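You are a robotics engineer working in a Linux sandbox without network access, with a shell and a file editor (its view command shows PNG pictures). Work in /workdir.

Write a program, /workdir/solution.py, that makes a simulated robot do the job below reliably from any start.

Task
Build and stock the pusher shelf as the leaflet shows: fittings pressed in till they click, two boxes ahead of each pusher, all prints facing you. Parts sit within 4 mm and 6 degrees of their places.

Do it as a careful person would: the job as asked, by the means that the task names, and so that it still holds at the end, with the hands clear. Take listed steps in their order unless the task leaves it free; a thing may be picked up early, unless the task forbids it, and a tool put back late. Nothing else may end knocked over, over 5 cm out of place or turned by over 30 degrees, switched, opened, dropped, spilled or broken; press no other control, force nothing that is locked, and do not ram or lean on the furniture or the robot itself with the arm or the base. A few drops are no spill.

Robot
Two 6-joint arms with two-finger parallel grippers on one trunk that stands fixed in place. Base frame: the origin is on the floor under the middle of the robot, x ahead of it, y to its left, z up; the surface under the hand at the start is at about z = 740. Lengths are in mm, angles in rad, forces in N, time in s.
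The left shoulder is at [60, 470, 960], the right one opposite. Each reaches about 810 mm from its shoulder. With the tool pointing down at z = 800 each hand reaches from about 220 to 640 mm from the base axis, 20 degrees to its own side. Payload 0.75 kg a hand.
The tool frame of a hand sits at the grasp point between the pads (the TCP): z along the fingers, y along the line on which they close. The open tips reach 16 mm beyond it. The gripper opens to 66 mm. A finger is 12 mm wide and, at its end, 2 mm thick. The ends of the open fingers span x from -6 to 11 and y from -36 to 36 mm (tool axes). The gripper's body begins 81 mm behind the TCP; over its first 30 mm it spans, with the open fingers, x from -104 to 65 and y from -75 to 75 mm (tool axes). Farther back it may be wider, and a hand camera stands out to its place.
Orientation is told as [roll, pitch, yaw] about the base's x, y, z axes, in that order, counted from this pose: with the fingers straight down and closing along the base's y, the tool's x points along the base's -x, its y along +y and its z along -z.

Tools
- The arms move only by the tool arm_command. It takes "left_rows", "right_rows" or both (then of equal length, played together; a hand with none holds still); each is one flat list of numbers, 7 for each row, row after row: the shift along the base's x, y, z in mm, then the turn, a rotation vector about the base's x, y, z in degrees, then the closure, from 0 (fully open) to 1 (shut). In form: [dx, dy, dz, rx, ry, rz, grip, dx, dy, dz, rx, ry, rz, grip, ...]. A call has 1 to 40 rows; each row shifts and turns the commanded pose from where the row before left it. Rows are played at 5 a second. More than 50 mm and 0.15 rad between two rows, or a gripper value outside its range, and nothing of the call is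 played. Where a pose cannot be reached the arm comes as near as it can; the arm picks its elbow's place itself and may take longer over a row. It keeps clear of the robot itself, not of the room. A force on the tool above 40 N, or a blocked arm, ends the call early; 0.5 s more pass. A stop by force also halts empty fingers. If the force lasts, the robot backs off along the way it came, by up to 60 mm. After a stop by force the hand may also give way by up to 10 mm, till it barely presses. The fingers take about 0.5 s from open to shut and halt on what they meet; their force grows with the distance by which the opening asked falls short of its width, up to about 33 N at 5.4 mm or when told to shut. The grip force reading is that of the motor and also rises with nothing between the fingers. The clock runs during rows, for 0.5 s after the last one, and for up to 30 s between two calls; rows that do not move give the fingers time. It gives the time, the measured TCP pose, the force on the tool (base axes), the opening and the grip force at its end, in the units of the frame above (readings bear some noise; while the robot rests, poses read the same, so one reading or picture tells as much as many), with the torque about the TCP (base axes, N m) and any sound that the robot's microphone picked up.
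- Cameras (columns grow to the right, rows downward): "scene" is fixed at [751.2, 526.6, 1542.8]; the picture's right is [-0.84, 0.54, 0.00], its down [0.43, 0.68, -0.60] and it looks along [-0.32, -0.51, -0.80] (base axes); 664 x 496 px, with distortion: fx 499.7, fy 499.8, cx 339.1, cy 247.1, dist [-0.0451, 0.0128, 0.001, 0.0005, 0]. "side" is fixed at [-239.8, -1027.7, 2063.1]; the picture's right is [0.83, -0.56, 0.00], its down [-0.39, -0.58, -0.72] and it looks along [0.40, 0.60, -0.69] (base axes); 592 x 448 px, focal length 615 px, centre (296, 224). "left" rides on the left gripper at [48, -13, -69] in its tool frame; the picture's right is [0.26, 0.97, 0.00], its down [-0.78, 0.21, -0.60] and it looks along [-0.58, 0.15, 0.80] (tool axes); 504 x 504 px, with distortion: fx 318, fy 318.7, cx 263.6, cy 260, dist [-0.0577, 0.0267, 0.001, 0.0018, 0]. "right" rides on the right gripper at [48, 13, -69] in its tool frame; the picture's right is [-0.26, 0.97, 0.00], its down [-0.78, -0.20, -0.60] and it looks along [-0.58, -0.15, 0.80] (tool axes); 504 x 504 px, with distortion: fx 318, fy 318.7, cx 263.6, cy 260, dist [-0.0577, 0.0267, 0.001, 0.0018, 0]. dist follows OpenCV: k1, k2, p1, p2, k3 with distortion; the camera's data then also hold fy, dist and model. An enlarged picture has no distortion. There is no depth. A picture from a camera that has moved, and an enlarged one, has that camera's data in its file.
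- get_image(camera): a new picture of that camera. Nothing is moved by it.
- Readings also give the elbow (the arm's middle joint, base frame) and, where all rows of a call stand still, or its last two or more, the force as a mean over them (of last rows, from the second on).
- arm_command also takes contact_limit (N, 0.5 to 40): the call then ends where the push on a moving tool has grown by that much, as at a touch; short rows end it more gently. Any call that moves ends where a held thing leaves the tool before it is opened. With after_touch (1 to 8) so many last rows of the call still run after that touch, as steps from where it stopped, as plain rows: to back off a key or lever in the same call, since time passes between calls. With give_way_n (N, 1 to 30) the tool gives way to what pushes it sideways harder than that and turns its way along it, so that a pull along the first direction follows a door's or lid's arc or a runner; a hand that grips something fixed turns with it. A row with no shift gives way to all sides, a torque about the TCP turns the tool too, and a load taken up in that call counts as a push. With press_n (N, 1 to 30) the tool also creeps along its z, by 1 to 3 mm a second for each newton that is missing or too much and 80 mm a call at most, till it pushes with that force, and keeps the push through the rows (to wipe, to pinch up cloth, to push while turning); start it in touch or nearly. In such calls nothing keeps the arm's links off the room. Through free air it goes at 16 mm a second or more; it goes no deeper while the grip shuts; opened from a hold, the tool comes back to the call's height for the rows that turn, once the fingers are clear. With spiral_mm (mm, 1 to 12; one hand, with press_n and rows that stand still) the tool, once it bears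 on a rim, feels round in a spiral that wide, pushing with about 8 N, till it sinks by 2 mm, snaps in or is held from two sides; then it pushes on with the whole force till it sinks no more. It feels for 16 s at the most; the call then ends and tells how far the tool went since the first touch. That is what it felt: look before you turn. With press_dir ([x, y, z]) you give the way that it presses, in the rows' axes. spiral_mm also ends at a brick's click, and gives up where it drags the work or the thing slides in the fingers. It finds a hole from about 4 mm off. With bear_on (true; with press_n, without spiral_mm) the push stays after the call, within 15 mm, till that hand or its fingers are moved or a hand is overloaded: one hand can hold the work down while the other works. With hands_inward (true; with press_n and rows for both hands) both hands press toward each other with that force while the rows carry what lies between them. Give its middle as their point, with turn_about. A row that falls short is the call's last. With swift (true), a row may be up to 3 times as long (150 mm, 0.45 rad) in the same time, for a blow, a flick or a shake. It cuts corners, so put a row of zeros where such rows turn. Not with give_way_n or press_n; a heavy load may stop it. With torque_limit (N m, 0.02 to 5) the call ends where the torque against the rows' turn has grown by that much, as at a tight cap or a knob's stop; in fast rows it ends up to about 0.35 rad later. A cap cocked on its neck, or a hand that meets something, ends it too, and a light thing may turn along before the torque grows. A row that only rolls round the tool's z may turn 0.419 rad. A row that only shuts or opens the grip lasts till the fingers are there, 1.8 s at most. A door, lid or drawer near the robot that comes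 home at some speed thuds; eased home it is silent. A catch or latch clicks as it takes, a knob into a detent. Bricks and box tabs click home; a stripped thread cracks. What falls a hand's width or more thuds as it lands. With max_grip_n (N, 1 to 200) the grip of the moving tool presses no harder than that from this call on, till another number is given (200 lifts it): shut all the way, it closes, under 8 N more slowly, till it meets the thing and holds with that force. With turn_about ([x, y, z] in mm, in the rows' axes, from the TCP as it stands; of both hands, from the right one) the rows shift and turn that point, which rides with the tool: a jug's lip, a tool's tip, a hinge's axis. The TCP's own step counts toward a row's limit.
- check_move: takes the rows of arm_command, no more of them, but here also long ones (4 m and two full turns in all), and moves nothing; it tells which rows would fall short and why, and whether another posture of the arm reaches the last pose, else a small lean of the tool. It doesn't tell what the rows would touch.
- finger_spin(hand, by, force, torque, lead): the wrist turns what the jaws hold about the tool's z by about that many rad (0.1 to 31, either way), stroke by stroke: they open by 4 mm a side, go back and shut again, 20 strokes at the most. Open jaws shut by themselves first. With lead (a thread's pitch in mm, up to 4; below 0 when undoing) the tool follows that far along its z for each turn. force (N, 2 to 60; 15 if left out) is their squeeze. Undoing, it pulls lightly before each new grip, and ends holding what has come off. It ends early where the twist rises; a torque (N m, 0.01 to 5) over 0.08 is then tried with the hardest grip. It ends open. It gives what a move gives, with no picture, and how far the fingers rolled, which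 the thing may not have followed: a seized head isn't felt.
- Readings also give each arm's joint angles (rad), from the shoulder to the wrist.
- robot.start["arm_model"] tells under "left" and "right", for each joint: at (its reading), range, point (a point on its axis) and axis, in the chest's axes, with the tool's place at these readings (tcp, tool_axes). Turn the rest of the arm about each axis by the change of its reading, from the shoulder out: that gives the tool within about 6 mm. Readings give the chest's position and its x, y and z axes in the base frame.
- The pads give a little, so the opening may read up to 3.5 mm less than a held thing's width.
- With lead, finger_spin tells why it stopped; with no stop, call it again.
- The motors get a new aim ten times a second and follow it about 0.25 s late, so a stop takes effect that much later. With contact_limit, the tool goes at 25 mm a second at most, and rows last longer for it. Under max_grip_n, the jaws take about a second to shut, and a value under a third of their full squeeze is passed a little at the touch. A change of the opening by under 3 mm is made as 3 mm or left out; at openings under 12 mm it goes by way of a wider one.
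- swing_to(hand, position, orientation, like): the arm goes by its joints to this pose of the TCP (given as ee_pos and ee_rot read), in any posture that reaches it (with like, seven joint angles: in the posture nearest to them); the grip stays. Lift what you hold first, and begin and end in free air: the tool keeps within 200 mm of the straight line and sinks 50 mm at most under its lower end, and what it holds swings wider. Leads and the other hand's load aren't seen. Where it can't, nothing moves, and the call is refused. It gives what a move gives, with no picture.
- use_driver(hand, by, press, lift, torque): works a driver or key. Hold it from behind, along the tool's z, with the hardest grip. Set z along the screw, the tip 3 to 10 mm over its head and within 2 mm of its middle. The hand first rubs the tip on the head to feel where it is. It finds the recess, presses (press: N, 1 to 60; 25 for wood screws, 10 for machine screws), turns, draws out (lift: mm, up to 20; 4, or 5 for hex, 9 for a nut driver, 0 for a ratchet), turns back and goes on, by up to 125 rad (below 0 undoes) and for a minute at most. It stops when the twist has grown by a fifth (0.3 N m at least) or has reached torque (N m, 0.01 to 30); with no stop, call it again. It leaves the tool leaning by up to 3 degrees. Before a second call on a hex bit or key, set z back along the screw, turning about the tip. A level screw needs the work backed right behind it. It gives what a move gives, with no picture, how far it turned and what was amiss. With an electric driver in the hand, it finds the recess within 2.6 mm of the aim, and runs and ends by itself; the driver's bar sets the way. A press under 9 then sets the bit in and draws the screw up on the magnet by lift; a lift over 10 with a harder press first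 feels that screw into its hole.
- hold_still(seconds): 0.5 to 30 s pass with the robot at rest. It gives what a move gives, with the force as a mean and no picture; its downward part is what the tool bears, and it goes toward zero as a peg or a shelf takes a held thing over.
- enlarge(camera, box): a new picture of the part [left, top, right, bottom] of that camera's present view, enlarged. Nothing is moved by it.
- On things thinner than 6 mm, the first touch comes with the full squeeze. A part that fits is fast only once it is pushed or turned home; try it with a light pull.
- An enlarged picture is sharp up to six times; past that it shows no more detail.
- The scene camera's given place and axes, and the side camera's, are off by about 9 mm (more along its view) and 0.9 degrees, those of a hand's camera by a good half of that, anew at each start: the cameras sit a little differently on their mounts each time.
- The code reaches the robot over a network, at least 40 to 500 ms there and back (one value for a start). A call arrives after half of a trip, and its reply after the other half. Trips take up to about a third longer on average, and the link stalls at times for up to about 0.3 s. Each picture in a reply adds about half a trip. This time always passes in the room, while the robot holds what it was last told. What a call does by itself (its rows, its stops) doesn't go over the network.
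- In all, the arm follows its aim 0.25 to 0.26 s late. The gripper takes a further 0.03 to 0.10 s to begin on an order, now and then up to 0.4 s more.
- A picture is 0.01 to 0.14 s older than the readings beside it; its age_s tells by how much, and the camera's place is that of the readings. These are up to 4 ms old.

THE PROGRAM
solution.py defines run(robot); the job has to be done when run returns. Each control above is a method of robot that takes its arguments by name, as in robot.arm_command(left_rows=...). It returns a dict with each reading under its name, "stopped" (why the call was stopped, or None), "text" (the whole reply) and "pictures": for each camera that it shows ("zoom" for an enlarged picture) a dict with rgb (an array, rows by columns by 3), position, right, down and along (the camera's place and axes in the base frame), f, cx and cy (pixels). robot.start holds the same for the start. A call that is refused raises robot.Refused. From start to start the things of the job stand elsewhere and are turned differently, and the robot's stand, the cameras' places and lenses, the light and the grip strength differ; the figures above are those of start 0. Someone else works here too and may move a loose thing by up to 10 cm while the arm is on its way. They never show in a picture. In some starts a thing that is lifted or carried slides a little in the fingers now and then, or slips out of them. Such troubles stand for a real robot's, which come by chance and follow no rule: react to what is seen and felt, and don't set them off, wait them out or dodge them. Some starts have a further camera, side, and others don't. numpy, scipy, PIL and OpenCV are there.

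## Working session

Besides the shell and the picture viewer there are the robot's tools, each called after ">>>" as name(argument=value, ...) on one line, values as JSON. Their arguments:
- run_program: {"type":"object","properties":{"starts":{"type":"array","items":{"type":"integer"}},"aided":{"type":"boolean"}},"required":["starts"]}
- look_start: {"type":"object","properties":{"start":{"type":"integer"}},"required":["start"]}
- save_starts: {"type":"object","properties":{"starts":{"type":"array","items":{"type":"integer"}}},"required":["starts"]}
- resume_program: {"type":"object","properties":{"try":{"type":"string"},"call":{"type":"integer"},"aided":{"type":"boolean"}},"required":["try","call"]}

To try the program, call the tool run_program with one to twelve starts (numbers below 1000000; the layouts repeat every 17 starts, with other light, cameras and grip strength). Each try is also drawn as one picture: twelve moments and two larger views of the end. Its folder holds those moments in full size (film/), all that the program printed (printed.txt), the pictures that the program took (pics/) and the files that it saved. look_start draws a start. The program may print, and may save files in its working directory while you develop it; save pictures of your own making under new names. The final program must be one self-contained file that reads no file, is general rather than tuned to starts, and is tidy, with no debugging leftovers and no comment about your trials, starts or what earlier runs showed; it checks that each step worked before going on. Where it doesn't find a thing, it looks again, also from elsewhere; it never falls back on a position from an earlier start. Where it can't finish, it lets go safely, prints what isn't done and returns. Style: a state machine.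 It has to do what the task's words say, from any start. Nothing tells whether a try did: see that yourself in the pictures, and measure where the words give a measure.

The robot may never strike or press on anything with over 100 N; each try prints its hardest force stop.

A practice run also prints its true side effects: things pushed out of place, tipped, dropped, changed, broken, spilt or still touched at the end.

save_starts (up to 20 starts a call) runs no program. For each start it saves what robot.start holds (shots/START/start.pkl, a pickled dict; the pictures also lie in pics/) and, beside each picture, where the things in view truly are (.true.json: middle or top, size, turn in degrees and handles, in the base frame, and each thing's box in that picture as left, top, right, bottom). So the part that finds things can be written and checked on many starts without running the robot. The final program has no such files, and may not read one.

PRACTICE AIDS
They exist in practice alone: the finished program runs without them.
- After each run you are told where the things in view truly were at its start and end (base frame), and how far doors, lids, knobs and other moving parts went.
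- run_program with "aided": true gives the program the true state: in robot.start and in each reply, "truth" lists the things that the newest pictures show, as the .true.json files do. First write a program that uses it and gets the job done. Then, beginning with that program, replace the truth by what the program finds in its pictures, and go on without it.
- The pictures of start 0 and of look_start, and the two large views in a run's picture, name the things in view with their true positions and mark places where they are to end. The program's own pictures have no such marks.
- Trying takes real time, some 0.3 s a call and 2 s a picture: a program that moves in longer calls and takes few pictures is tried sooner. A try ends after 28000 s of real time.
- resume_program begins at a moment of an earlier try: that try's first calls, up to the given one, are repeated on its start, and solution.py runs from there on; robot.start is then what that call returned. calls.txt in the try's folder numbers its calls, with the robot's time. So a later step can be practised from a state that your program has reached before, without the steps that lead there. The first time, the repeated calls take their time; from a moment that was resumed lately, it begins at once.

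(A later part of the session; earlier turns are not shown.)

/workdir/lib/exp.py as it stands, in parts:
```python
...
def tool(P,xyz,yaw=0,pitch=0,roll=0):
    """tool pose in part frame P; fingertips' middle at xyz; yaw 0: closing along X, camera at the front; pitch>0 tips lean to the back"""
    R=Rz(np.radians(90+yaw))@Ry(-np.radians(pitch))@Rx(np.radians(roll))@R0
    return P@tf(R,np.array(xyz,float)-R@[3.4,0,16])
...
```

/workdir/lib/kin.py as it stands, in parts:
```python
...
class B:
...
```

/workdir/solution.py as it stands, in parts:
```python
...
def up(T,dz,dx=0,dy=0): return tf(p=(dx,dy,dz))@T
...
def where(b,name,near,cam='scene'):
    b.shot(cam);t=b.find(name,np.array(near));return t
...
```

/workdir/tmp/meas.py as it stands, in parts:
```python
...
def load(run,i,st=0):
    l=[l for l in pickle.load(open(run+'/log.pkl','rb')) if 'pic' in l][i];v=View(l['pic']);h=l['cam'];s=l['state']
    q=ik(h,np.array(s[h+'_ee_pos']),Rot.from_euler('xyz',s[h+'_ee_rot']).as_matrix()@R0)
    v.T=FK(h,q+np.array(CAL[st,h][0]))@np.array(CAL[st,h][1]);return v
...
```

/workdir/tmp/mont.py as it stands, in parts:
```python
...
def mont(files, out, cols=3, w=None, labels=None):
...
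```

View /workdir/start0/pics/000_scene.png

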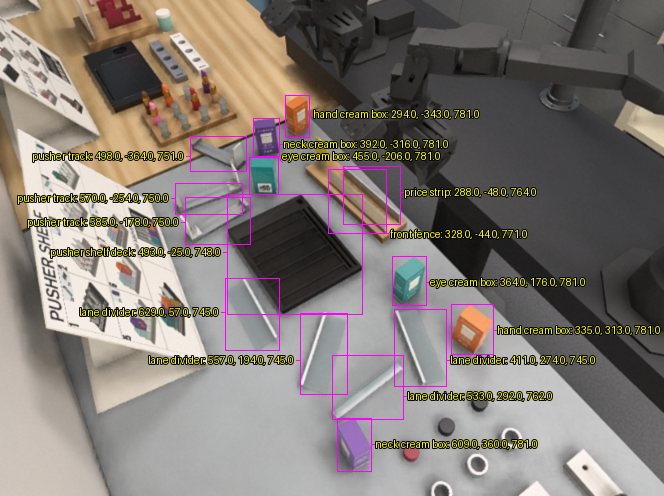

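```bash
cd /workdir; cat tmp/lay.py tmp/show.py tmp/meas.py tmp/mont.py mk.sh; cat tmp/cal4.py; ls tmp runs | head -120
```

```text
import json,glob
exec(open('/workdir/tmp/v0.py').read())
def things(st):
    out={}
    for f in glob.glob(f'/workdir/shots/{st}/pics/*.true.json'):
        for t in json.load(open(f))['things']: out[t['name'],tuple(t['centre'])]=t
    return list(out.values())
COL={'eye':(160,160,0),'neck':(200,0,130),'hand':(0,130,255),'deck':(0,0,0),'track':(100,100,100),'divider':(255,120,0),'fence':(0,160,0),'strip':(0,0,255)}
def lay(st,k=0.36):
    im=np.full((int(640*k),int(1100*k),3),255,np.uint8);px=lambda P:np.c_[(550-P[:,1])*k,(820-P[:,0])*k].astype(np.int32)
    for h in SH: cv2.circle(im,tuple(px(SH[h][None])[0]),int(600*k),(220,220,220),1)
    for t in things(st):
        c=[v for n,v in COL.items() if n in t['name']][0];P=flat(*t['centre'],np.radians(t['yaw']));a,b=np.array(t['size'][:2])/2
        if t['tilt']>45: a=22
        box=lambda x0,x1,y0,y1:px(app(P,np.array([[x0,y0,0],[x1,y0,0],[x1,y1,0],[x0,y1,0.]])))
        cv2.polylines(im,[box(-a,a,-b,b)],True,c,1,cv2.LINE_AA)
        if 'divider' not in t['name']: cv2.polylines(im,[box(-a,a,-b,-b+3)],True,c,2,cv2.LINE_AA)
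        if 'fence' in t['name']: cv2.polylines(im,[box(-100,150,-55,15)],True,(0,160,220),1,cv2.LINE_AA)
    cv2.rectangle(im,(0,0),(im.shape[1]-1,im.shape[0]-1),(0,0,0))
    return im
if __name__=='__main__': mont([lay(s) for s in range(17)],'tmp/a.png',4)
import pickle,sys,numpy as np,glob
sys.path.insert(0,'/workdir/tmp')
from mont import mont
run=sys.argv[1]
if run=='last': run=sorted(glob.glob('/workdir/runs/*'))[-1]
L=pickle.load(open(run+'/log.pkl','rb'))
P=[l for l in L if 'pic' in l]
idx=list(range(len(P))) if len(sys.argv)<3 or sys.argv[2]=='all' else eval('list(%s)'%sys.argv[2])
cols=int(sys.argv[3]) if len(sys.argv)>3 else 4
w=int(sys.argv[4]) if len(sys.argv)>4 else 380
mont([(255*(P[i]['pic']['rgb'][:,:,::-1]/255.)**0.7).astype(np.uint8) for i in idx],'/workdir/tmp/a.png',cols,w,['%d %s c%d'%(i,P[i]['tag'],P[i].get('n',0)) for i in idx])
print(run,len(P))
exec(open('/workdir/tmp/v0.py').read());exec(open('/workdir/lib/exp.py').read());exec(open('/workdir/lib/cal.py').read())
def load(run,i,st=0):
    l=[l for l in pickle.load(open(run+'/log.pkl','rb')) if 'pic' in l][i];v=View(l['pic']);h=l['cam'];s=l['state']
    q=ik(h,np.array(s[h+'_ee_pos']),Rot.from_euler('xyz',s[h+'_ee_rot']).as_matrix()@R0)
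    v.T=FK(h,q+np.array(CAL[st,h][0]))@np.array(CAL[st,h][1]);return v
def rect(v,P,ax,ay,val,xr,yr,k=6,step=10):
    X,Y=np.meshgrid(np.arange(xr[0],xr[1],1/k),np.arange(yr[1],yr[0],-1/k));Q=np.full(X.shape+(3,),float(val));Q[...,ax]=X;Q[...,ay]=Y
    u=v.px(app(inv(v.T)@P,Q)).astype(np.float32);im=cv2.remap((255*(v.rgb[:,:,::-1]/255.)**0.8).astype(np.uint8),u,None,cv2.INTER_CUBIC)
    for x in range(xr[0]//step*step+step,xr[1],step):
        for y in range(yr[0]//step*step+step,yr[1],step): cv2.circle(im,(int((x-xr[0])*k),int((yr[1]-y)*k)),1,(0,0,255),-1)
        cv2.putText(im,str(x),(int((x-xr[0])*k)-10,12),0,.35,(255,0,0),1)
    for y in range(yr[0]//step*step+step,yr[1],step): cv2.putText(im,str(y),(0,int((yr[1]-y)*k)+4),0,.35,(255,0,0),1)
    return im
def out(ims,name='a'):
    H=max(i.shape[0] for i in ims);cv2.imwrite('/workdir/tmp/%s.png'%name,np.hstack([np.pad(i,((0,H-i.shape[0]),(0,4),(0,0))) for i in ims]))
import sys, cv2, numpy as np
def mont(files, out, cols=3, w=None, labels=None):
    ims=[cv2.imread(f) if isinstance(f,str) else f for f in files]
    if w: ims=[cv2.resize(i,(w,int(i.shape[0]*w/i.shape[1])),interpolation=cv2.INTER_AREA if w<i.shape[1] else cv2.INTER_CUBIC) for i in ims]
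    H=max(i.shape[0] for i in ims);W=max(i.shape[1] for i in ims)
    rows=(len(ims)+cols-1)//cols
    o=np.zeros((rows*H,cols*W,3),np.uint8)
    for k,i in enumerate(ims):
        i=i.copy()
        lab=labels[k] if labels else (files[k].split('/')[-1][:-4] if isinstance(files[k],str) else str(k))
        cv2.putText(i,str(lab),(4,16),cv2.FONT_HERSHEY_SIMPLEX,0.55,(0,0,0),3)
        cv2.putText(i,str(lab),(4,16),cv2.FONT_HERSHEY_SIMPLEX,0.55,(0,255,255),1)
        o[k//cols*H:k//cols*H+i.shape[0],k%cols*W:k%cols*W+i.shape[1]]=i
    cv2.imwrite(out,o)
if __name__=='__main__':
    mont(sys.argv[4:],sys.argv[1],int(sys.argv[2]),int(sys.argv[3]) or None)
#!/bin/bash
# mk.sh body.py : experiment program
(cat lib/kin.py; grep -v -e "^sys.path" -e "^from mont" -e "^exec(open" tmp/v0.py; cat lib/exp.py; [ -f lib/cal.py ] && cat lib/cal.py; cat $1) > solution.py
src=open('/workdir/tmp/cal3.py').read()
src=src.replace("for model in ('off','off g','off g mount','off g mount len'):","CAL={}\nfor model in ('off mount',):")
src=src.replace("        x=z*sd;e=res(z,True);","        x=z*sd;CAL[st,h]=(x[:6].round(5).tolist(),(tf(p=x[33:36])@o['M']@twist(np.r_[0,0,0,x[6:9]])).round(5).tolist(),o['M'].round(5).tolist(),x[9:13].round(4).tolist());e=res(z,True);")
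exec(src)
open('/workdir/lib/cal.py','w').write('CAL='+repr(CAL)+'''
def setcal(b,st):
    for h in SIDE:
        b.A[h].off=np.array(CAL[st,h][0]);b.A[h].M=np.array(CAL[st,h][1])
''')
for k,v in CAL.items(): print(k,np.degrees(v[0]),v[3])
runs:
002_start0
003_start0
004_start0
005_start0
005_start10
005_start13
005_start2
006_start13
007_start13
008_start13
009_start13
010_start0
011_start0
012_start0
013_start13
014_start13
015_start0
016_start0
017_start0
018_start0
019_start0
020_start0
021_start0
022_start2
023_start0
024_start0
025_start0
026_start0
027_start0
028_start0
029_start0
030_start0
031_start0
032_start0
033_start0
034_start0
035_start0
036_start0
037_start0
038_start0

tmp:
a.png
b.png
c.png
cal1.pkl
cal1.py
cal2.py
cal3.py
cal4.py
d.png
e.py
fing.py
fing2.py
k.py
lay.py
m1.py
meas.py
mont.py
plot.py
rect.py
show.py
st.py
top.py
v0.py
```

```bash
cd /workdir; python3 tmp/lay.py; cat tmp/cal3.py; python3 -c "
import pickle
s=pickle.load(open('shots/3/start.pkl','rb'));print(s.keys());print({k:(v if k!='rgb' else v.shape) for k,v in s['pictures']['scene'].items()})
import json;print(json.load(open('shots/3/pics/000_scene.true.json'))['things'][:3])
"
```

```text
exec(open('/workdir/tmp/cal2.py').read().split("if __name__")[0])
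def fkx(h,q,Lx):
    s=-SIDE[h]
    A=Rx(Lx[3])@Ry(Lx[4])@Rz(s*q[0])@Ry(q[1]); e=SH[h]+Lx[5:8]+A@[59.55,0,300+Lx[0]]
    B=A@Ry(q[2]); w=e+B@[0,0,300.+Lx[1]]
    R=B@Rz(s*q[3])@Ry(q[4])@Rz(s*q[5])
    return w+R@[0,0,199.7+Lx[2]],R
for model in ('off','off g','off g mount','off g mount len'):
    print(model);tot=[]
    for (st,h),o in O.items():
        R=[r for r in o['R'] if r['s']>0.7]
        G=np.array([grav(h,r['q']) for r in R])
        Ls=[np.linalg.cholesky(r['H']).T for r in R]
        sd=np.r_[[.03]*6,[.005]*3,[1,1,1,.005],np.array([0,.003,.005,.02,.02,.02])*(' g' in model),np.array([.01]*6)*('gain' in model),np.array([3,3,3])*('len' in model),np.array([.01,.01,3,3,3])*('base' in model),np.array([2,2,2])*('mount' in model)]
        def res(z,raw=False):
            x=z*sd;out=[]
            for r,g,Lc in zip(R,G,Ls):
                p,Rm=fkx(h,r['q']+x[:6]+x[13:19]*(g-[0,7,3.5,0,0,0])+x[19:25]*(r['q']-[.8,.6,1.2,0,1.2,.8]),x[25:33])
                T=tf(Rm,p)@tf(p=x[33:36])@o['M']@twist(np.r_[0,0,0,x[6:9]])
                e=untwist(inv(o['D']@flat(*x[9:13])@inv(o['D'])@r['T'])@T)
                out.append(e if raw else Lc@e)
            return np.array(out)
        z=np.zeros(len(sd));w=np.ones(len(R))
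        for it in range(3):
            e=res(z);J=np.stack([(res(z+1e-3*d)-e)/1e-3 for d in np.eye(len(z))],-1);dz=0*z
            for k in range(15):
                H=np.einsum('nia,nib,n->ab',J,J,w/4)+np.eye(len(z));dz=-np.linalg.solve(H,np.einsum('nia,ni,n->a',J,e,w/4)+z)
                c=((e+J@dz)**2).mean(1);w=1/(1+c/np.median(c)/2)**2
            z+=dz
        x=z*sd;e=res(z,True);tot.append(np.median(c)**.5)
        print(st,h[0],'%.2f'%np.median(c)**.5,np.median(abs(e),0)*[1,1,1,57,57,57],*(['g',np.degrees(x[14:19]).round(2)] if model.endswith(' g') else []),*(['k',100*(x[19:25])] if 'gain' in model else []),*([x[25:28]] if 'len' in model else []),*([x[33:36],x[6:9]*57] if model.endswith('mount') else []),*([x[28:30]*57,x[30:33]] if 'base' in model else []))
    print(np.mean(tot))
dict_keys(['stopped', 'text', 'time', 'left_ee_pos', 'left_ee_rot', 'left_contact_force', 'left_torque', 'left_width', 'left_finger_force', 'left_joint angles', 'left_elbow', 'right_ee_pos', 'right_ee_rot', 'right_contact_force', 'right_torque', 'right_width', 'right_finger_force', 'right_joint angles', 'right_elbow', 'chest position', 'chest axes', 'pictures', 'arm_model'])
{'position': array([-326.6, -764.8, 1692.8]), 'right': array([ 0.7486, -0.6631,  0.    ]), 'down': array([-0.3971, -0.4483, -0.8009]), 'along': array([ 0.531 ,  0.5995, -0.5988]), 'f': 642.4, 'cx': 339.1, 'cy': 247.1, 'fy': 642.6, 'dist': array([-0.0451,  0.0128,  0.001 ,  0.0005,  0.    ]), 'model': 'radial', 'age_s': 0.111, 'rgb': (496, 664, 3)}
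[{'name': 'pusher shelf deck', 'centre': [551.0, 65.0, 748.0], 'size': [228.0, 177.0, 16.0], 'yaw': -159.0, 'tilt': 0, 'foot_top_z': [740.0, 756.0], 'box': [323, 248, 385, 306]}, {'name': 'eye cream box', 'centre': [345.0, 322.0, 781.0], 'size': [48.0, 28.0, 82.0], 'yaw': 14.0, 'tilt': 0, 'foot_top_z': [740.0, 822.0], 'box': [232, 225, 256, 256]}, {'name': 'eye cream box', 'centre': [269.0, -154.0, 781.0], 'size': [48.0, 28.0, 82.0], 'yaw': 86.0, 'tilt': 0, 'foot_top_z': [740.0, 822.0], 'box': [342, 343, 369, 392]}]
```

View /workdir/tmp/a.png

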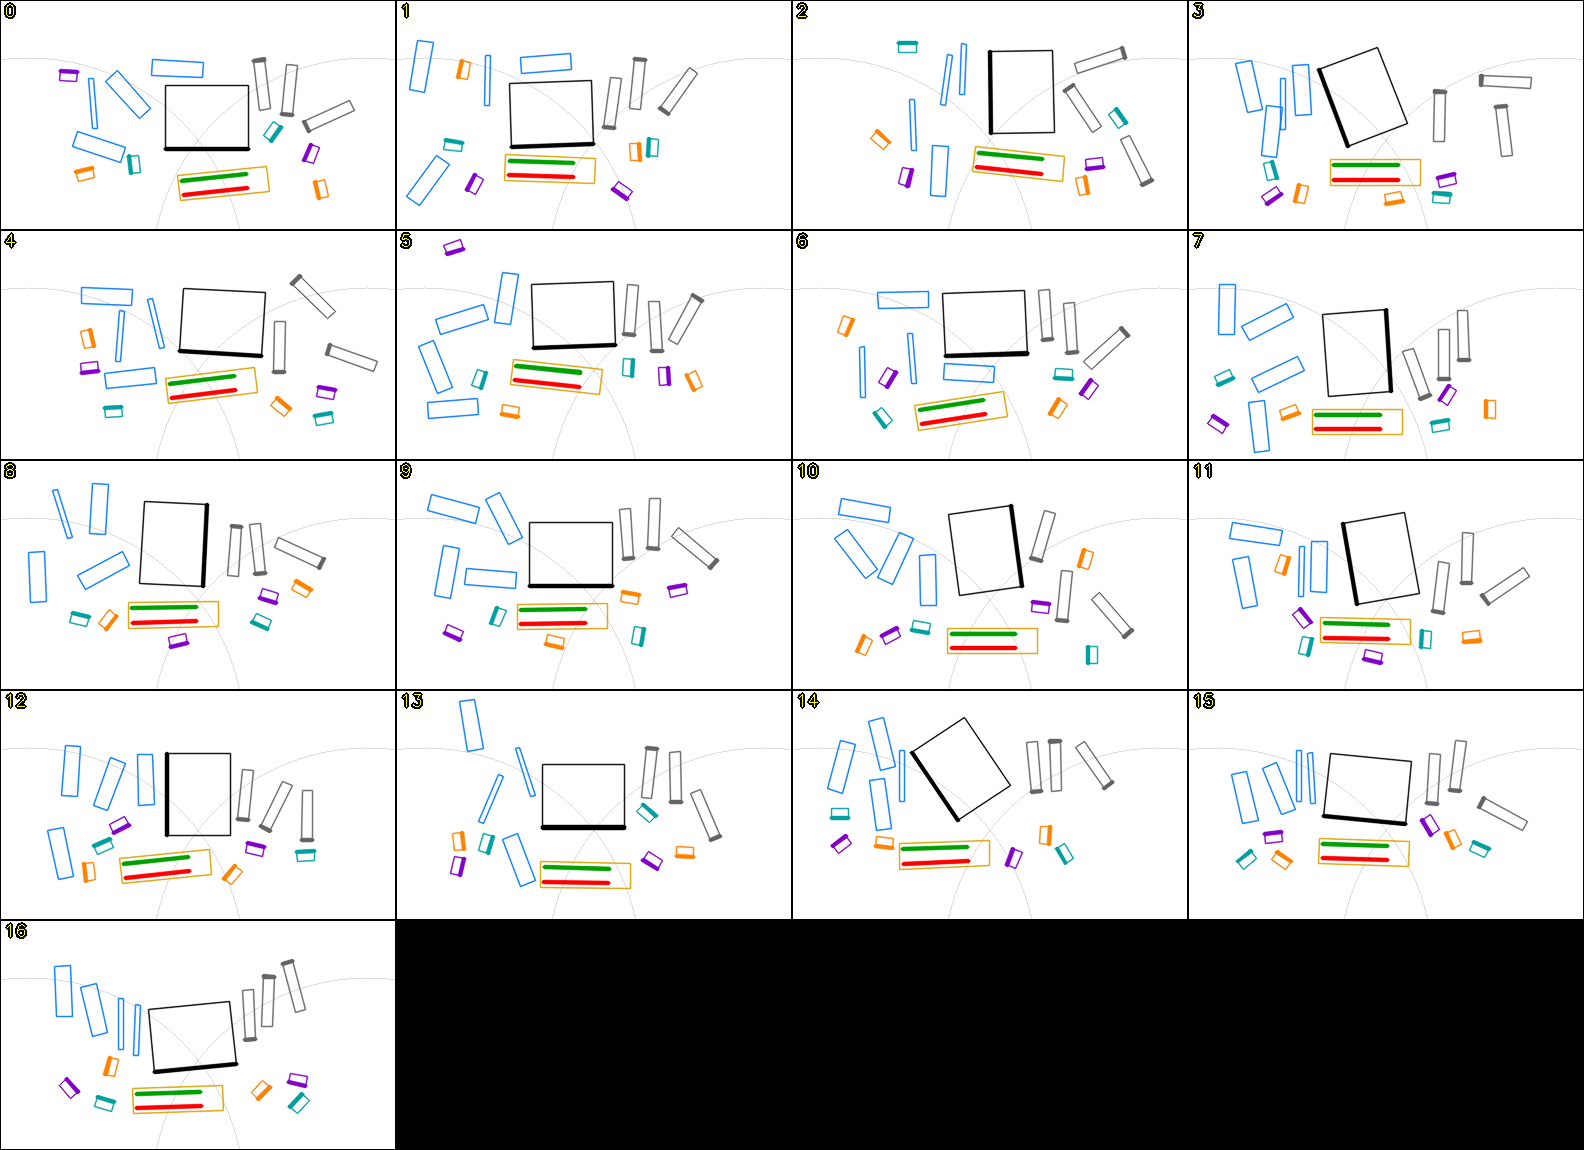

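```bash
cd /workdir; python3 -c "
import pickle,sys
sys.path.insert(0,'tmp')
from mont import mont
ims=[]
for s in range(17):
    p=pickle.load(open(f'shots/{s}/start.pkl','rb'))
    ims.append(p['pictures']['scene']['rgb'][:,:,::-1].copy())
    print(s,p['left_ee_pos'],p['right_ee_pos'],p['chest position'],list(p['pictures']))
mont(ims[1:],'tmp/a.png',4,440,list(range(1,17)))
"
```

```text
0 [336.7, 105.9, 995.0] [316.5, -157.1, 1032.4] [0.0, 0.0, 959.9] ['scene', 'right', 'left', 'side']
1 [357.8, 216.5, 1012.0] [281.8, -62.1, 1065.9] [-0.1, -0.0, 960.0] ['scene', 'right', 'left', 'side']
2 [332.6, 118.7, 985.6] [340.5, -241.8, 1039.8] [-0.0, -0.2, 960.1] ['scene', 'right', 'left', 'side']
3 [382.6, 238.4, 977.1] [339.3, -95.1, 1021.2] [0.1, 0.0, 959.8] ['scene', 'right', 'left', 'side']
4 [329.0, 129.4, 1038.9] [358.5, -214.7, 1032.8] [-0.0, 0.1, 960.0] ['scene', 'right', 'left', 'side']
5 [404.6, 242.1, 1033.5] [277.9, -77.6, 1041.2] [-0.0, -0.1, 960.0] ['scene', 'right', 'left', 'side']
6 [305.2, 179.7, 1063.0] [336.5, -103.9, 984.7] [0.1, -0.1, 959.9] ['scene', 'right', 'left', 'side']
7 [369.5, 300.0, 1064.6] [340.9, -89.2, 1002.9] [-0.1, -0.0, 960.0] ['scene', 'right', 'left', 'side']
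8 [417.4, 215.4, 988.5] [309.8, -171.1, 1059.7] [-0.2, -0.1, 960.0] ['scene', 'right', 'left', 'side']
9 [381.8, 290.7, 1029.4] [443.9, -729.0, 942.2] [-0.2, -0.0, 959.9] ['scene', 'right', 'left', 'side']
10 [329.3, 130.4, 1012.6] [330.4, -125.5, 1053.4] [-0.0, 0.1, 959.9] ['scene', 'right', 'left', 'side']
11 [324.5, 141.9, 1033.3] [331.3, -121.2, 1019.1] [-0.0, 0.1, 960.1] ['scene', 'right', 'left', 'side']
12 [310.5, 170.0, 1071.6] [389.6, -146.0, 970.9] [0.1, -0.1, 960.1] ['scene', 'right', 'left', 'side']
13 [331.8, 120.0, 1018.7] [327.4, -132.5, 990.1] [-0.2, 0.1, 960.1] ['scene', 'right', 'left', 'side']
14 [471.1, 353.4, 986.1] [282.7, -57.7, 1041.1] [-0.0, -0.1, 960.1] ['scene', 'right', 'left', 'side']
15 [365.4, 203.8, 1038.7] [322.6, -143.2, 1013.1] [-0.1, -0.1, 960.1] ['scene', 'right', 'left', 'side']
16 [373.3, 187.5, 988.6] [338.2, -99.2, 969.5] [0.2, 0.1, 959.8] ['scene', 'right', 'left', 'side']
```

View /workdir/tmp/a.png

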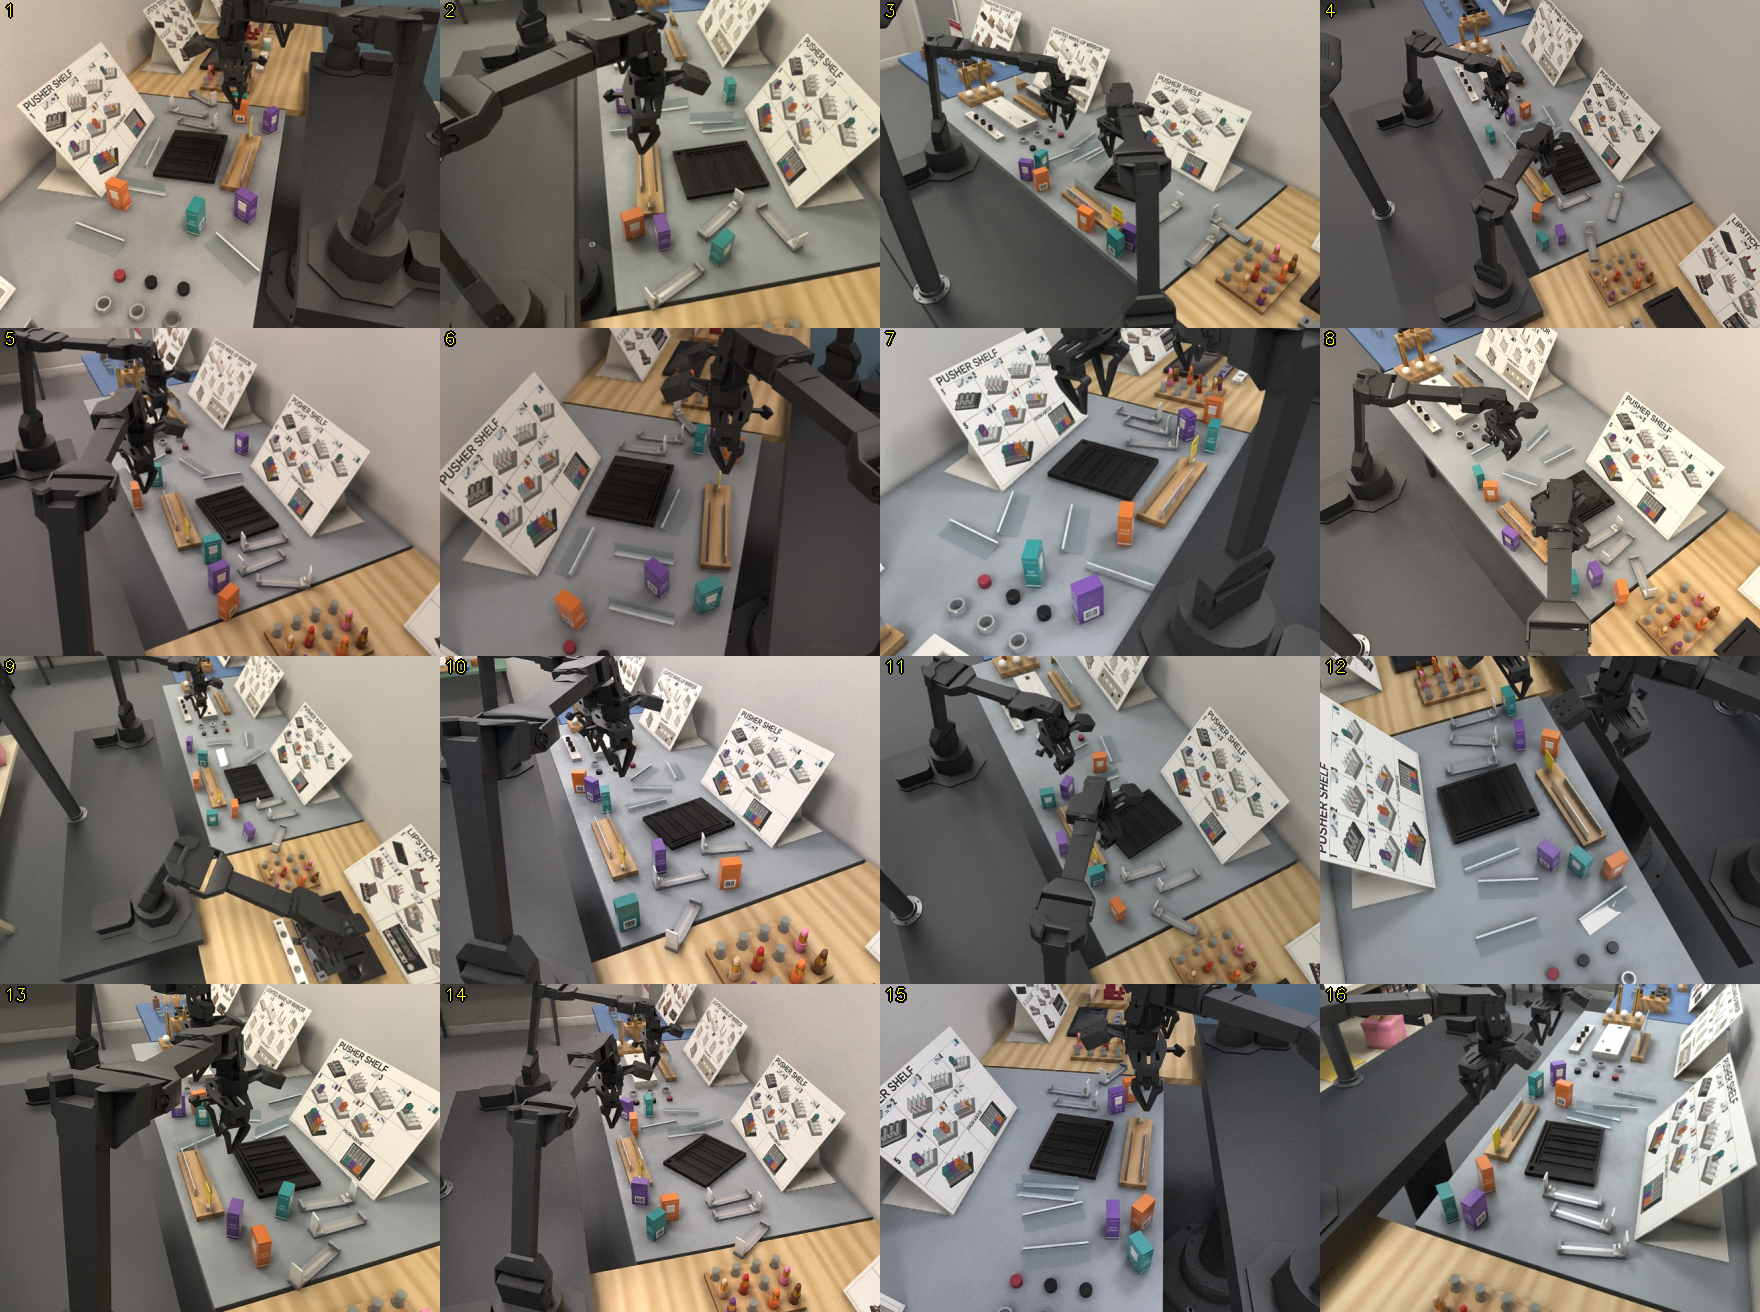

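```bash
mkdir -p /workdir/src /workdir/dev; cd /workdir
cat > src/a_geometry.py <<'EOF'
"""Builds and stocks the pusher shelf.

The hand cameras are first calibrated on the fingers and the joints on the shelf deck.  All things are
kept as sets of blocks, which serve to find them in pictures and to keep the arms clear of them.  The
right arm builds; the left arm brings what lies on its side and watches each part go in.  The steps are
the states of the class Job, at the end of the file.

Lengths are in mm and angles in rad.  A pose is a 4 x 4 matrix; most functions take stacks of them.
In a thing's own frame X runs to its right, Y to its back and Z up from its underside.
"""
import itertools
from collections import namedtuple

import cv2
import numpy as np
from scipy.ndimage import gaussian_filter1d
from scipy.spatial.transform import Rotation

DEG = np.pi / 180
X, Y, Z = 0, 1, 2
TABLE = 740.0


class Trouble(Exception):
    """A step did not work out as planned."""


# ---------------------------------------------------------------------------------------------- geometry

def shift(x=0.0, y=0.0, z=0.0):
    pose = np.zeros(np.broadcast(x, y, z).shape + (4, 4)) + np.eye(4)
    pose[..., X, 3], pose[..., Y, 3], pose[..., Z, 3] = x, y, z
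    return pose


def turn(axis, angle):
    pose = np.zeros(np.shape(angle) + (4, 4)) + np.eye(4)
    i, j = (axis + 1) % 3, (axis + 2) % 3
    pose[..., i, i] = pose[..., j, j] = np.cos(angle)
    pose[..., j, i], pose[..., i, j] = np.sin(angle), -np.sin(angle)
    return pose


def make_pose(rotation, position):
    pose = shift(*np.moveaxis(np.asarray(position, float), -1, 0))
    pose[..., :3, :3] = rotation
    return pose


def on_table(x, y, yaw):
    return shift(x, y, TABLE) @ turn(Z, yaw)


def yaw_of(pose):
    return np.arctan2(pose[..., Y, X], pose[..., X, X])


def wrap(angle):
    return (angle + np.pi) % (2 * np.pi) - np.pi


def invert(pose):
    rotation = np.swapaxes(pose[..., :3, :3], -1, -2)
    return make_pose(rotation, -(rotation @ pose[..., :3, 3:])[..., 0])


def apply(pose, points):
    """Points, given in a frame, as seen from outside it: one pose and many points, or the reverse."""
    points = np.asarray(points, float)
    if pose.ndim == 2:
        return points @ pose[:3, :3].T + pose[:3, 3]
    return (pose[..., :3, :3] @ points[..., None])[..., 0] + pose[..., :3, 3]


def twist(motion):
    """The pose for a shift and a rotation vector."""
    return make_pose(cv2.Rodrigues(np.array(motion[3:], float))[0], motion[:3])


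def difference(start, end):
    """The shift and the rotation vector, in outer axes, that lead from one pose to another."""
    rotation = end[..., :3, :3] @ np.swapaxes(start[..., :3, :3], -1, -2)
    return np.concatenate([end[..., :3, 3] - start[..., :3, 3], Rotation.from_matrix(rotation).as_rotvec()], -1)


def between(start, end, count):
    """Poses on the straight way from start to end, both included."""
    steps = np.linspace(0, 1, count + 1)[:, None] * difference(start, end)
    return make_pose(Rotation.from_rotvec(steps[:, 3:]).as_matrix() @ start[:3, :3], start[:3, 3] + steps[:, :3])


def norm(vectors):
    return np.linalg.norm(vectors, axis=-1)


def unit(vectors):
    return vectors / np.maximum(norm(vectors)[..., None], 1e-9)


# -------------------------------------------------------------------------------------------- kinematics

SIGN = {"left": 1.0, "right": -1.0}
SHOULDER = {"left": np.array([60.0, 470.0, 960.0]), "right": np.array([60.0, -470.0, 960.0])}
UPPER_ARM, ELBOW_OFFSET, FOREARM, HAND_LENGTH = 300.0, 59.55, 300.0, 199.7
JOINT_LOW = np.array([-2.0, -1.7, 0.5, -2.9, 0.25, -2.93])
JOINT_HIGH = np.array([2.6, 1.15, 2.95, 2.9, 2.08, 2.93])
TOOL_DOWN = turn(Y, np.pi)
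TIP = np.array([3.4, 0.0, 16.0])
FULL_OPENING = 66.0


def link_poses(side, joints):
    """Poses of the upper arm, the forearm, the wrist and the tool."""
    q, mirror = np.moveaxis(joints, -1, 0), -SIGN[side]
    upper = shift(*SHOULDER[side]) @ turn(Z, mirror * q[0]) @ turn(Y, q[1])
    fore = upper @ shift(ELBOW_OFFSET, 0, UPPER_ARM) @ turn(Y, q[2])
    wrist = fore @ shift(z=FOREARM) @ turn(Z, mirror * q[3]) @ turn(Y, q[4])
    return upper, fore, wrist, wrist @ turn(Z, mirror * q[5]) @ shift(z=HAND_LENGTH)


def tool_pose(side, joints):
    return link_poses(side, joints)[3]


def solve_joints(side, tool):
    """Joint angles for a tool pose, elbow up; an arm that is too short comes out stretched."""
    mirror = -SIGN[side]
    wrist = tool[..., :3, 3] - tool[..., :3, Z] * HAND_LENGTH - SHOULDER[side]
    upper, slant = np.hypot(UPPER_ARM, ELBOW_OFFSET), np.arctan2(ELBOW_OFFSET, UPPER_ARM)
    bend = np.arccos(np.clip((norm(wrist) ** 2 - upper ** 2 - FOREARM ** 2) / (2 * upper * FOREARM), -1, 1))
    waist = np.arctan2(wrist[..., Y], wrist[..., X])
    lift = (np.arctan2(norm(wrist[..., :2]), wrist[..., Z]) - slant
            - np.arctan2(FOREARM * np.sin(bend), upper + FOREARM * np.cos(bend)))
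    rest = turn(Y, -lift - bend - slant) @ turn(Z, -waist) @ tool
    return np.stack([mirror * waist, lift, bend + slant, mirror * np.arctan2(rest[..., Y, Z], rest[..., X, Z]),
                     np.arccos(np.clip(rest[..., Z, Z], -1, 1)),
                     mirror * np.arctan2(rest[..., Z, Y], -rest[..., Z, X])], -1)


def joint_room(joints):
    """How far the joint nearest to an end of its working range is from it; below zero when beyond."""
    return np.minimum(joints - JOINT_LOW, JOINT_HIGH - joints).min(-1)


def jacobian(side, joints, point):
    """How each joint shifts a point of the tool frame and turns the tool."""
    poses = tool_pose(side, joints + np.vstack([np.zeros(6), 1e-5 * np.eye(6)])) @ shift(*point)
    return difference(poses[0], poses[1:]).T / 1e-5
EOF
cat > dev/t1.py <<'EOF'
import sys,pickle
exec(open('/workdir/src/a_geometry.py').read())
np.set_printoptions(suppress=True,precision=3,linewidth=170)
for s in range(17):
    p=pickle.load(open(f'/workdir/shots/{s}/start.pkl','rb'))
    for h in SIGN:
        T=make_pose(Rotation.from_euler('xyz',p[h+'_ee_rot']).as_matrix(),p[h+'_ee_pos'])@TOOL_DOWN
        q=solve_joints(h,T);qr=np.delete(p[h+'_joint angles'],2)
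        c=p['pictures'][h];C=make_pose(np.array([c['right'],c['down'],c['along']]).T,c['position']);M=invert(T)@C
        if h=='right' or s<2: print(s,h,abs(q-qr).max().round(4),M[:3,3],M[:3,2],c['f'],c['fy'],c['cx'],c['cy'],c['dist'][:2])
print(q,difference(tool_pose(h,q),T))
EOF
python3 dev/t1.py
```

```text
0 left 0.0014 [ 48.223 -12.575 -68.755] [-0.577  0.153  0.802] 318.0 318.7 263.6 260.0 [-0.058  0.027]
0 right 0.0015 [ 46.828  13.829 -69.381] [-0.577 -0.152  0.802] 318.0 318.7 263.6 260.0 [-0.058  0.027]
1 left 0.0019 [ 47.712 -12.466 -69.047] [-0.577  0.154  0.802] 318.0 318.7 263.6 260.0 [-0.058  0.027]
1 right 0.0008 [ 46.729  13.309 -69.21 ] [-0.578 -0.152  0.802] 318.0 318.7 263.6 260.0 [-0.058  0.027]
2 right 0.0008 [ 46.585  12.061 -69.213] [-0.578 -0.153  0.802] 318.0 318.7 263.6 260.0 [-0.058  0.027]
3 right 0.0014 [ 49.308  12.024 -69.457] [-0.576 -0.153  0.803] 318.0 318.7 263.6 260.0 [-0.058  0.027]
4 right 0.0011 [ 48.992  12.676 -69.301] [-0.577 -0.151  0.802] 318.0 318.7 263.6 260.0 [-0.058  0.027]
5 right 0.0018 [ 46.46   12.58  -69.127] [-0.576 -0.152  0.803] 318.0 318.7 263.6 260.0 [-0.058  0.027]
6 right 0.0011 [ 46.966  13.779 -69.208] [-0.576 -0.151  0.803] 318.0 318.7 263.6 260.0 [-0.058  0.027]
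7 right 0.0016 [ 48.066  13.916 -69.311] [-0.577 -0.151  0.803] 318.0 318.7 263.6 260.0 [-0.058  0.027]
8 right 0.0013 [ 48.844  13.485 -69.296] [-0.578 -0.152  0.802] 318.0 318.7 263.6 260.0 [-0.058  0.027]
9 right 0.0022 [ 46.399  11.643 -69.174] [-0.577 -0.152  0.802] 318.0 318.7 263.6 260.0 [-0.058  0.027]
10 right 0.0015 [ 47.266  13.81  -69.32 ] [-0.577 -0.152  0.803] 318.0 318.7 263.6 260.0 [-0.058  0.027]
11 right 0.0015 [ 46.391  12.929 -69.364] [-0.578 -0.153  0.801] 318.0 318.7 263.6 260.0 [-0.058  0.027]
12 right 0.002 [ 46.244  12.319 -69.275] [-0.577 -0.151  0.803] 318.0 318.7 263.6 260.0 [-0.058  0.027]
13 right 0.0021 [ 47.172  10.956 -69.235] [-0.577 -0.154  0.802] 318.0 318.7 263.6 260.0 [-0.058  0.027]
14 right 0.0023 [ 49.019  13.567 -69.254] [-0.576 -0.153  0.803] 318.0 318.7 263.6 260.0 [-0.058  0.027]
15 right 0.0014 [ 48.892  14.099 -69.087] [-0.577 -0.153  0.802] 318.0 318.7 263.6 260.0 [-0.058  0.027]
16 right 0.0009 [ 46.803  12.415 -69.3  ] [-0.577 -0.152  0.803] 318.0 318.7 263.6 260.0 [-0.058  0.027]
[ 0.927  0.399  1.319 -0.     1.447  0.922] [-0.  0.  0. -0.  0.  0.]
```

```bash
cd /workdir; cat > dev/t1.py <<'EOF'
import sys,pickle
exec(open('/workdir/src/a_geometry.py').read())
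np.set_printoptions(suppress=True,precision=3,linewidth=170)
L=pickle.load(open('runs/005_start2/log.pkl','rb'))
for h in SIGN:
    A=[];B=[];D=[]
    for l in L:
        if 'pic' not in l or l['cam']!=h: continue
        p=l['state'];T=make_pose(Rotation.from_euler('xyz',p[h+'_ee_rot']).as_matrix(),p[h+'_ee_pos'])@TOOL_DOWN
        T2=tool_pose(h,np.delete(p[h+'_joint angles'],2))
        c=l['pic'];U,_,V=np.linalg.svd(np.array([c['right'],c['down'],c['along']]).T);C=make_pose(U@V,c['position'])
        A.append(difference(np.eye(4),invert(T)@C));B.append(difference(np.eye(4),invert(T2)@C));D.append(difference(T,T2))
    k=np.array([1,1,1,1e3,1e3,1e3])
    print(len(A),np.mean(A,0),np.std(A,0)*k,np.std(B,0)*k,np.mean(D,0)*k,np.std(D,0)*k,sep='\n')
EOF
python3 dev/t1.py; python3 - <<'EOF'
import pickle
L=pickle.load(open('/workdir/runs/034_start0/log.pkl','rb'))
for l in L:
    if l['tag']=='call' and (l['state'].get('stopped') or l['state'].get('heard')): print(l['state']['text'][:900]);print(list(l['state']));break
EOF
cat runs/038_start0/calls.txt | tail -5
```

```text
31
[ 47.964 -12.5   -69.103  -0.544  -0.418   1.265]
[0.17  0.128 0.188 0.698 0.915 0.517]
[0.275 0.27  0.271 0.691 0.866 0.89 ]
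[-0.032  0.055  0.067  0.857  0.28  -1.072]
[0.254 0.316 0.298 0.838 0.843 0.867]
31
[ 47.154  11.693 -69.029  -0.449  -0.583   1.76 ]
[0.5   0.41  0.298 0.745 0.778 0.621]
[0.554 0.328 0.45  0.924 0.701 0.896]
[ 0.011  0.021  0.132 -0.166  0.326  0.778]
[0.236 0.286 0.384 1.014 0.91  0.97 ]
338 440.1 s arm_command
339 441.3 s arm_command
340 442.4 s arm_command
341 443.6 s arm_command
342 443.9 s get_image
```

```bash
cd /workdir
cat > src/d_arm.py <<'EOF'


# -------------------------------------------------------------------------------------------------- arms

class Link:
    """The robot's controls, with its newest readings and what it has heard."""

    def __init__(self, robot):
        self.robot = robot
        self.readings = dict(robot.start)
        self.clicks = 0

    def call(self, control, **arguments):
        reply = getattr(self.robot, control)(**arguments)
        self.readings.update(reply)
        self.clicks += any(sound in str(reply.get("heard")) for sound in ("snap", "click"))
        return reply


class Arm:
    """One arm.  Its joints and its tool are the true ones: the readings plus the calibrated offsets."""

    PLAY = np.array([4, 12, 7, 3, 2, 5]) * 1e-3
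    STIFFNESS = np.array([200.0, 265.0, 227.0, 40.0, 37.0, 25.0])

    def __init__(self, link, side):
        self.link, self.side = link, side
        self.offsets = np.zeros(6)
        self.lead = np.zeros(6)
        self.closure = 0.0
        self.load = None
        along = unit(np.array([-0.577, 0.1526 * SIGN[side], 0.8024]))
        right = unit(np.array([0.1526 * SIGN[side], 0.577, 0.0]))
        self.mount = make_pose(np.array([right, np.cross(along, right), along]).T, [47.9, -12.7 * SIGN[side], -69.1])

    def reading(self, name):
        return np.array(self.link.readings[f"{self.side}_{name}"], float)

    @property
    def joints(self):
        rotation = Rotation.from_euler("xyz", self.reading("ee_rot")).as_matrix()
        return solve_joints(self.side, make_pose(rotation, self.reading("ee_pos")) @ TOOL_DOWN) + self.offsets

    @property
    def tool(self):
        return tool_pose(self.side, self.joints)

    @property
    def width(self):
        return float(self.reading("width"))

    def send(self, rows, **options):
        """Plays rows of shifts and turns; tells whether they ran to their end."""
        for first in range(0, len(rows), 40):
            flat = [float(value) for row in rows[first:first + 40] for value in (*row, self.closure)]
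            if self.link.call("arm_command", **{f"{self.side}_rows": flat}, **options)["stopped"]:
                return False
        return True

    def rows(self, path, stride):
        """Rows that lead through the joint angles of a path, none longer than the stride."""
        rows = []
        for start, end in zip(path, path[1:]):
            for count in itertools.count(1):
                poses = tool_pose(self.side, np.linspace(start, end, count + 1) - self.offsets)
                steps = difference(poses[:-1], poses[1:])
                if norm(steps[:, :3]).max() <= stride and norm(steps[:, 3:]).max() <= min(0.14, stride / 200):
                    break
            rows += list(steps / [1, 1, 1, DEG, DEG, DEG])
        return rows

    def follow(self, path, stride=45.0, **options):
        """Moves through joint angles, leading each joint by the play that it has to take up."""
        start = self.joints
        change = path[-1] - start
        wanted = np.sign(change) * self.PLAY * 0.8 - self.lead
        extra = np.where((abs(change) > 0.0008) & (wanted * change > 0), wanted, 0)
        finished = self.send(self.rows([start, *(np.array(path) + extra)], stride), **options)
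        moved = self.joints - start
        self.lead = np.where(abs(moved) > 0.003, np.sign(moved) * self.PLAY,
                             np.clip(self.lead + change + extra - moved, -self.PLAY, self.PLAY))
        return finished

    def open_to(self, width):
        self.closure = float(np.clip(1 - width / FULL_OPENING, 0, 1))
        self.send([np.zeros(6)])
EOF
cat > dev/log.py <<'EOF'


import pickle as _pickle, time as _time, traceback as _tb
class _Logger:
    def __init__(s, robot):
        s.r = robot; s.start = robot.start; s.Refused = robot.Refused; s.n = 0; s.f = open('calls.pkl', 'wb')
        s.put(('start', {}, robot.start))
    def put(s, item):
        name, kw, r = item; r = dict(r)
        if 'pictures' in r:
            r['pictures'] = {k: dict(p, rgb=cv2.imencode('.png', p['rgb'])[1]) for k, p in r['pictures'].items() if name in ('start', 'get_image', 'enlarge')}
        _pickle.dump((name, kw, r), s.f); s.f.flush()
    def __getattr__(s, name):
        def f(**kw):
            r = getattr(s.r, name)(**kw); s.n += 1; s.put((name, kw, r)); return r
        return f
_run = run
def run(robot):
    _run(_Logger(robot))
EOF
cat > dev/collect.py <<'EOF'


def aim(arm, eye, target, spin=0.0, height=-0.3):
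    along = unit(np.array(target, float) - eye)
    start = turn(Z, spin)[:3, :3] @ TOOL_DOWN[:3, :3]
    ray = arm.mount[:3, :3] @ unit(np.array([0, height, 1.0]))
    rotation = Rotation.align_vectors([along], [start @ ray])[0].as_matrix() @ start
    return make_pose(rotation, eye - rotation @ arm.mount[:3, 3])

SURVEY = [((260, 330, 1130), (350, 310), 0), ((430, 400, 1130), (600, 350), 0), ((480, 250, 1120), (650, 150), -20),
          ((470, 330, 1000), (540, 0), -85), ((530, 90, 1080), (500, 0), -120), ((300, 100, 1100), (330, 60), -30), ((280, 80, 1030), (540, 0), 25)]
def survey_pose(arm, eye, target, spin):
    s = SIGN[arm.side]
    return aim(arm, np.array(eye) * [1, s, 1], (target[0], target[1] * s, TABLE), spin * s * DEG)

def run(robot):
    link = Link(robot)
    arms = {s: Arm(link, s) for s in SIGN}
    home = lambda s: solve_joints(s, shift(330, 400 * SIGN[s], 1050) @ TOOL_DOWN)
    for s, a in arms.items():
        a.follow([home(s)])
    for s, a in arms.items():
        a.follow([solve_joints(s, shift(560, 220 * SIGN[s], 1050) @ turn(Y, -45 * DEG) @ TOOL_DOWN)])
        for w in (40, 16):
            a.open_to(w); link.call('get_image', camera=s)
        a.open_to(66)
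        for eye, target, spin in SURVEY:
            q = solve_joints(s, survey_pose(a, eye, target, spin))
            if not a.follow([q]): print('stopped', link.readings['stopped'])
            link.call('get_image', camera=s)
        a.follow([home(s)])
    link.call('get_image', camera='scene')
EOF
cat src/a_geometry.py src/d_arm.py dev/collect.py dev/log.py > solution.py
python3 - <<'EOF'
exec(open('/workdir/solution.py').read())
np.set_printoptions(suppress=True,precision=2)
for s in SIGN:
    a=Arm(None,s)
    for v in SURVEY:
        T=survey_pose(a,*v);q=solve_joints(s,T);print(q,joint_room(q).round(2),T[:3,3])
EOF
```

```text
[ 0.4  -0.24  1.86  0.16  1.58  0.37] 0.5 [ 300.19  331.54 1055.08]
[0.09 0.18 1.34 0.19 1.54 0.01] 0.54 [ 483.21  396.01 1063.79]
[0.41 0.57 0.76 0.15 1.67 0.02] 0.26 [ 533.29  229.23 1057.08]
[ 0.26  0.29  1.6   0.59  1.09 -1.5 ] 0.84 [488.96 253.48 968.13]
[ 0.76  1.    0.2  -0.07  1.99 -1.36] -0.3 [ 517.25   47.73 1007.33]
[0.88 0.51 0.98 0.2  1.8  0.35] 0.28 [ 328.78   84.8  1021.44]
[ 0.98  0.13  1.8  -0.17  0.65  1.3 ] 0.4 [348.94  77.38 980.3 ]
[ 0.4  -0.24  1.86  0.16  1.58  0.37] 0.5 [ 300.19 -331.54 1055.08]
[0.09 0.18 1.34 0.19 1.54 0.01] 0.54 [ 483.21 -396.01 1063.79]
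[0.41 0.57 0.76 0.15 1.67 0.02] 0.26 [ 533.29 -229.23 1057.08]
[ 0.26  0.29  1.6   0.59  1.09 -1.5 ] 0.84 [ 488.96 -253.48  968.13]
[ 0.76  1.    0.2  -0.07  1.99 -1.36] -0.3 [ 517.25  -47.73 1007.33]
[0.88 0.51 0.98 0.2  1.8  0.35] 0.28 [ 328.78  -84.8  1021.44]
[ 0.98  0.13  1.8  -0.17  0.65  1.3 ] 0.4 [348.94 -77.38 980.3 ]
```

```bash
cd /workdir
sed -i 's/((530, 90, 1080), (500, 0), -120)/((560, 200, 1040), (500, 0), -135)/' dev/collect.py
cat src/a_geometry.py src/d_arm.py dev/collect.py dev/log.py > solution.py
python3 - <<'EOF'
exec(open('/workdir/solution.py').read())
np.set_printoptions(suppress=True,precision=2)
a=Arm(None,'left')
T=survey_pose(a,*SURVEY[4]);q=solve_joints('left',T);print(q,joint_room(q).round(2),T[:3,3])
EOF
```

```text
[ 0.52  0.8   0.6   0.24  1.61 -1.76] 0.1 [536.67 138.89 985.67]
```

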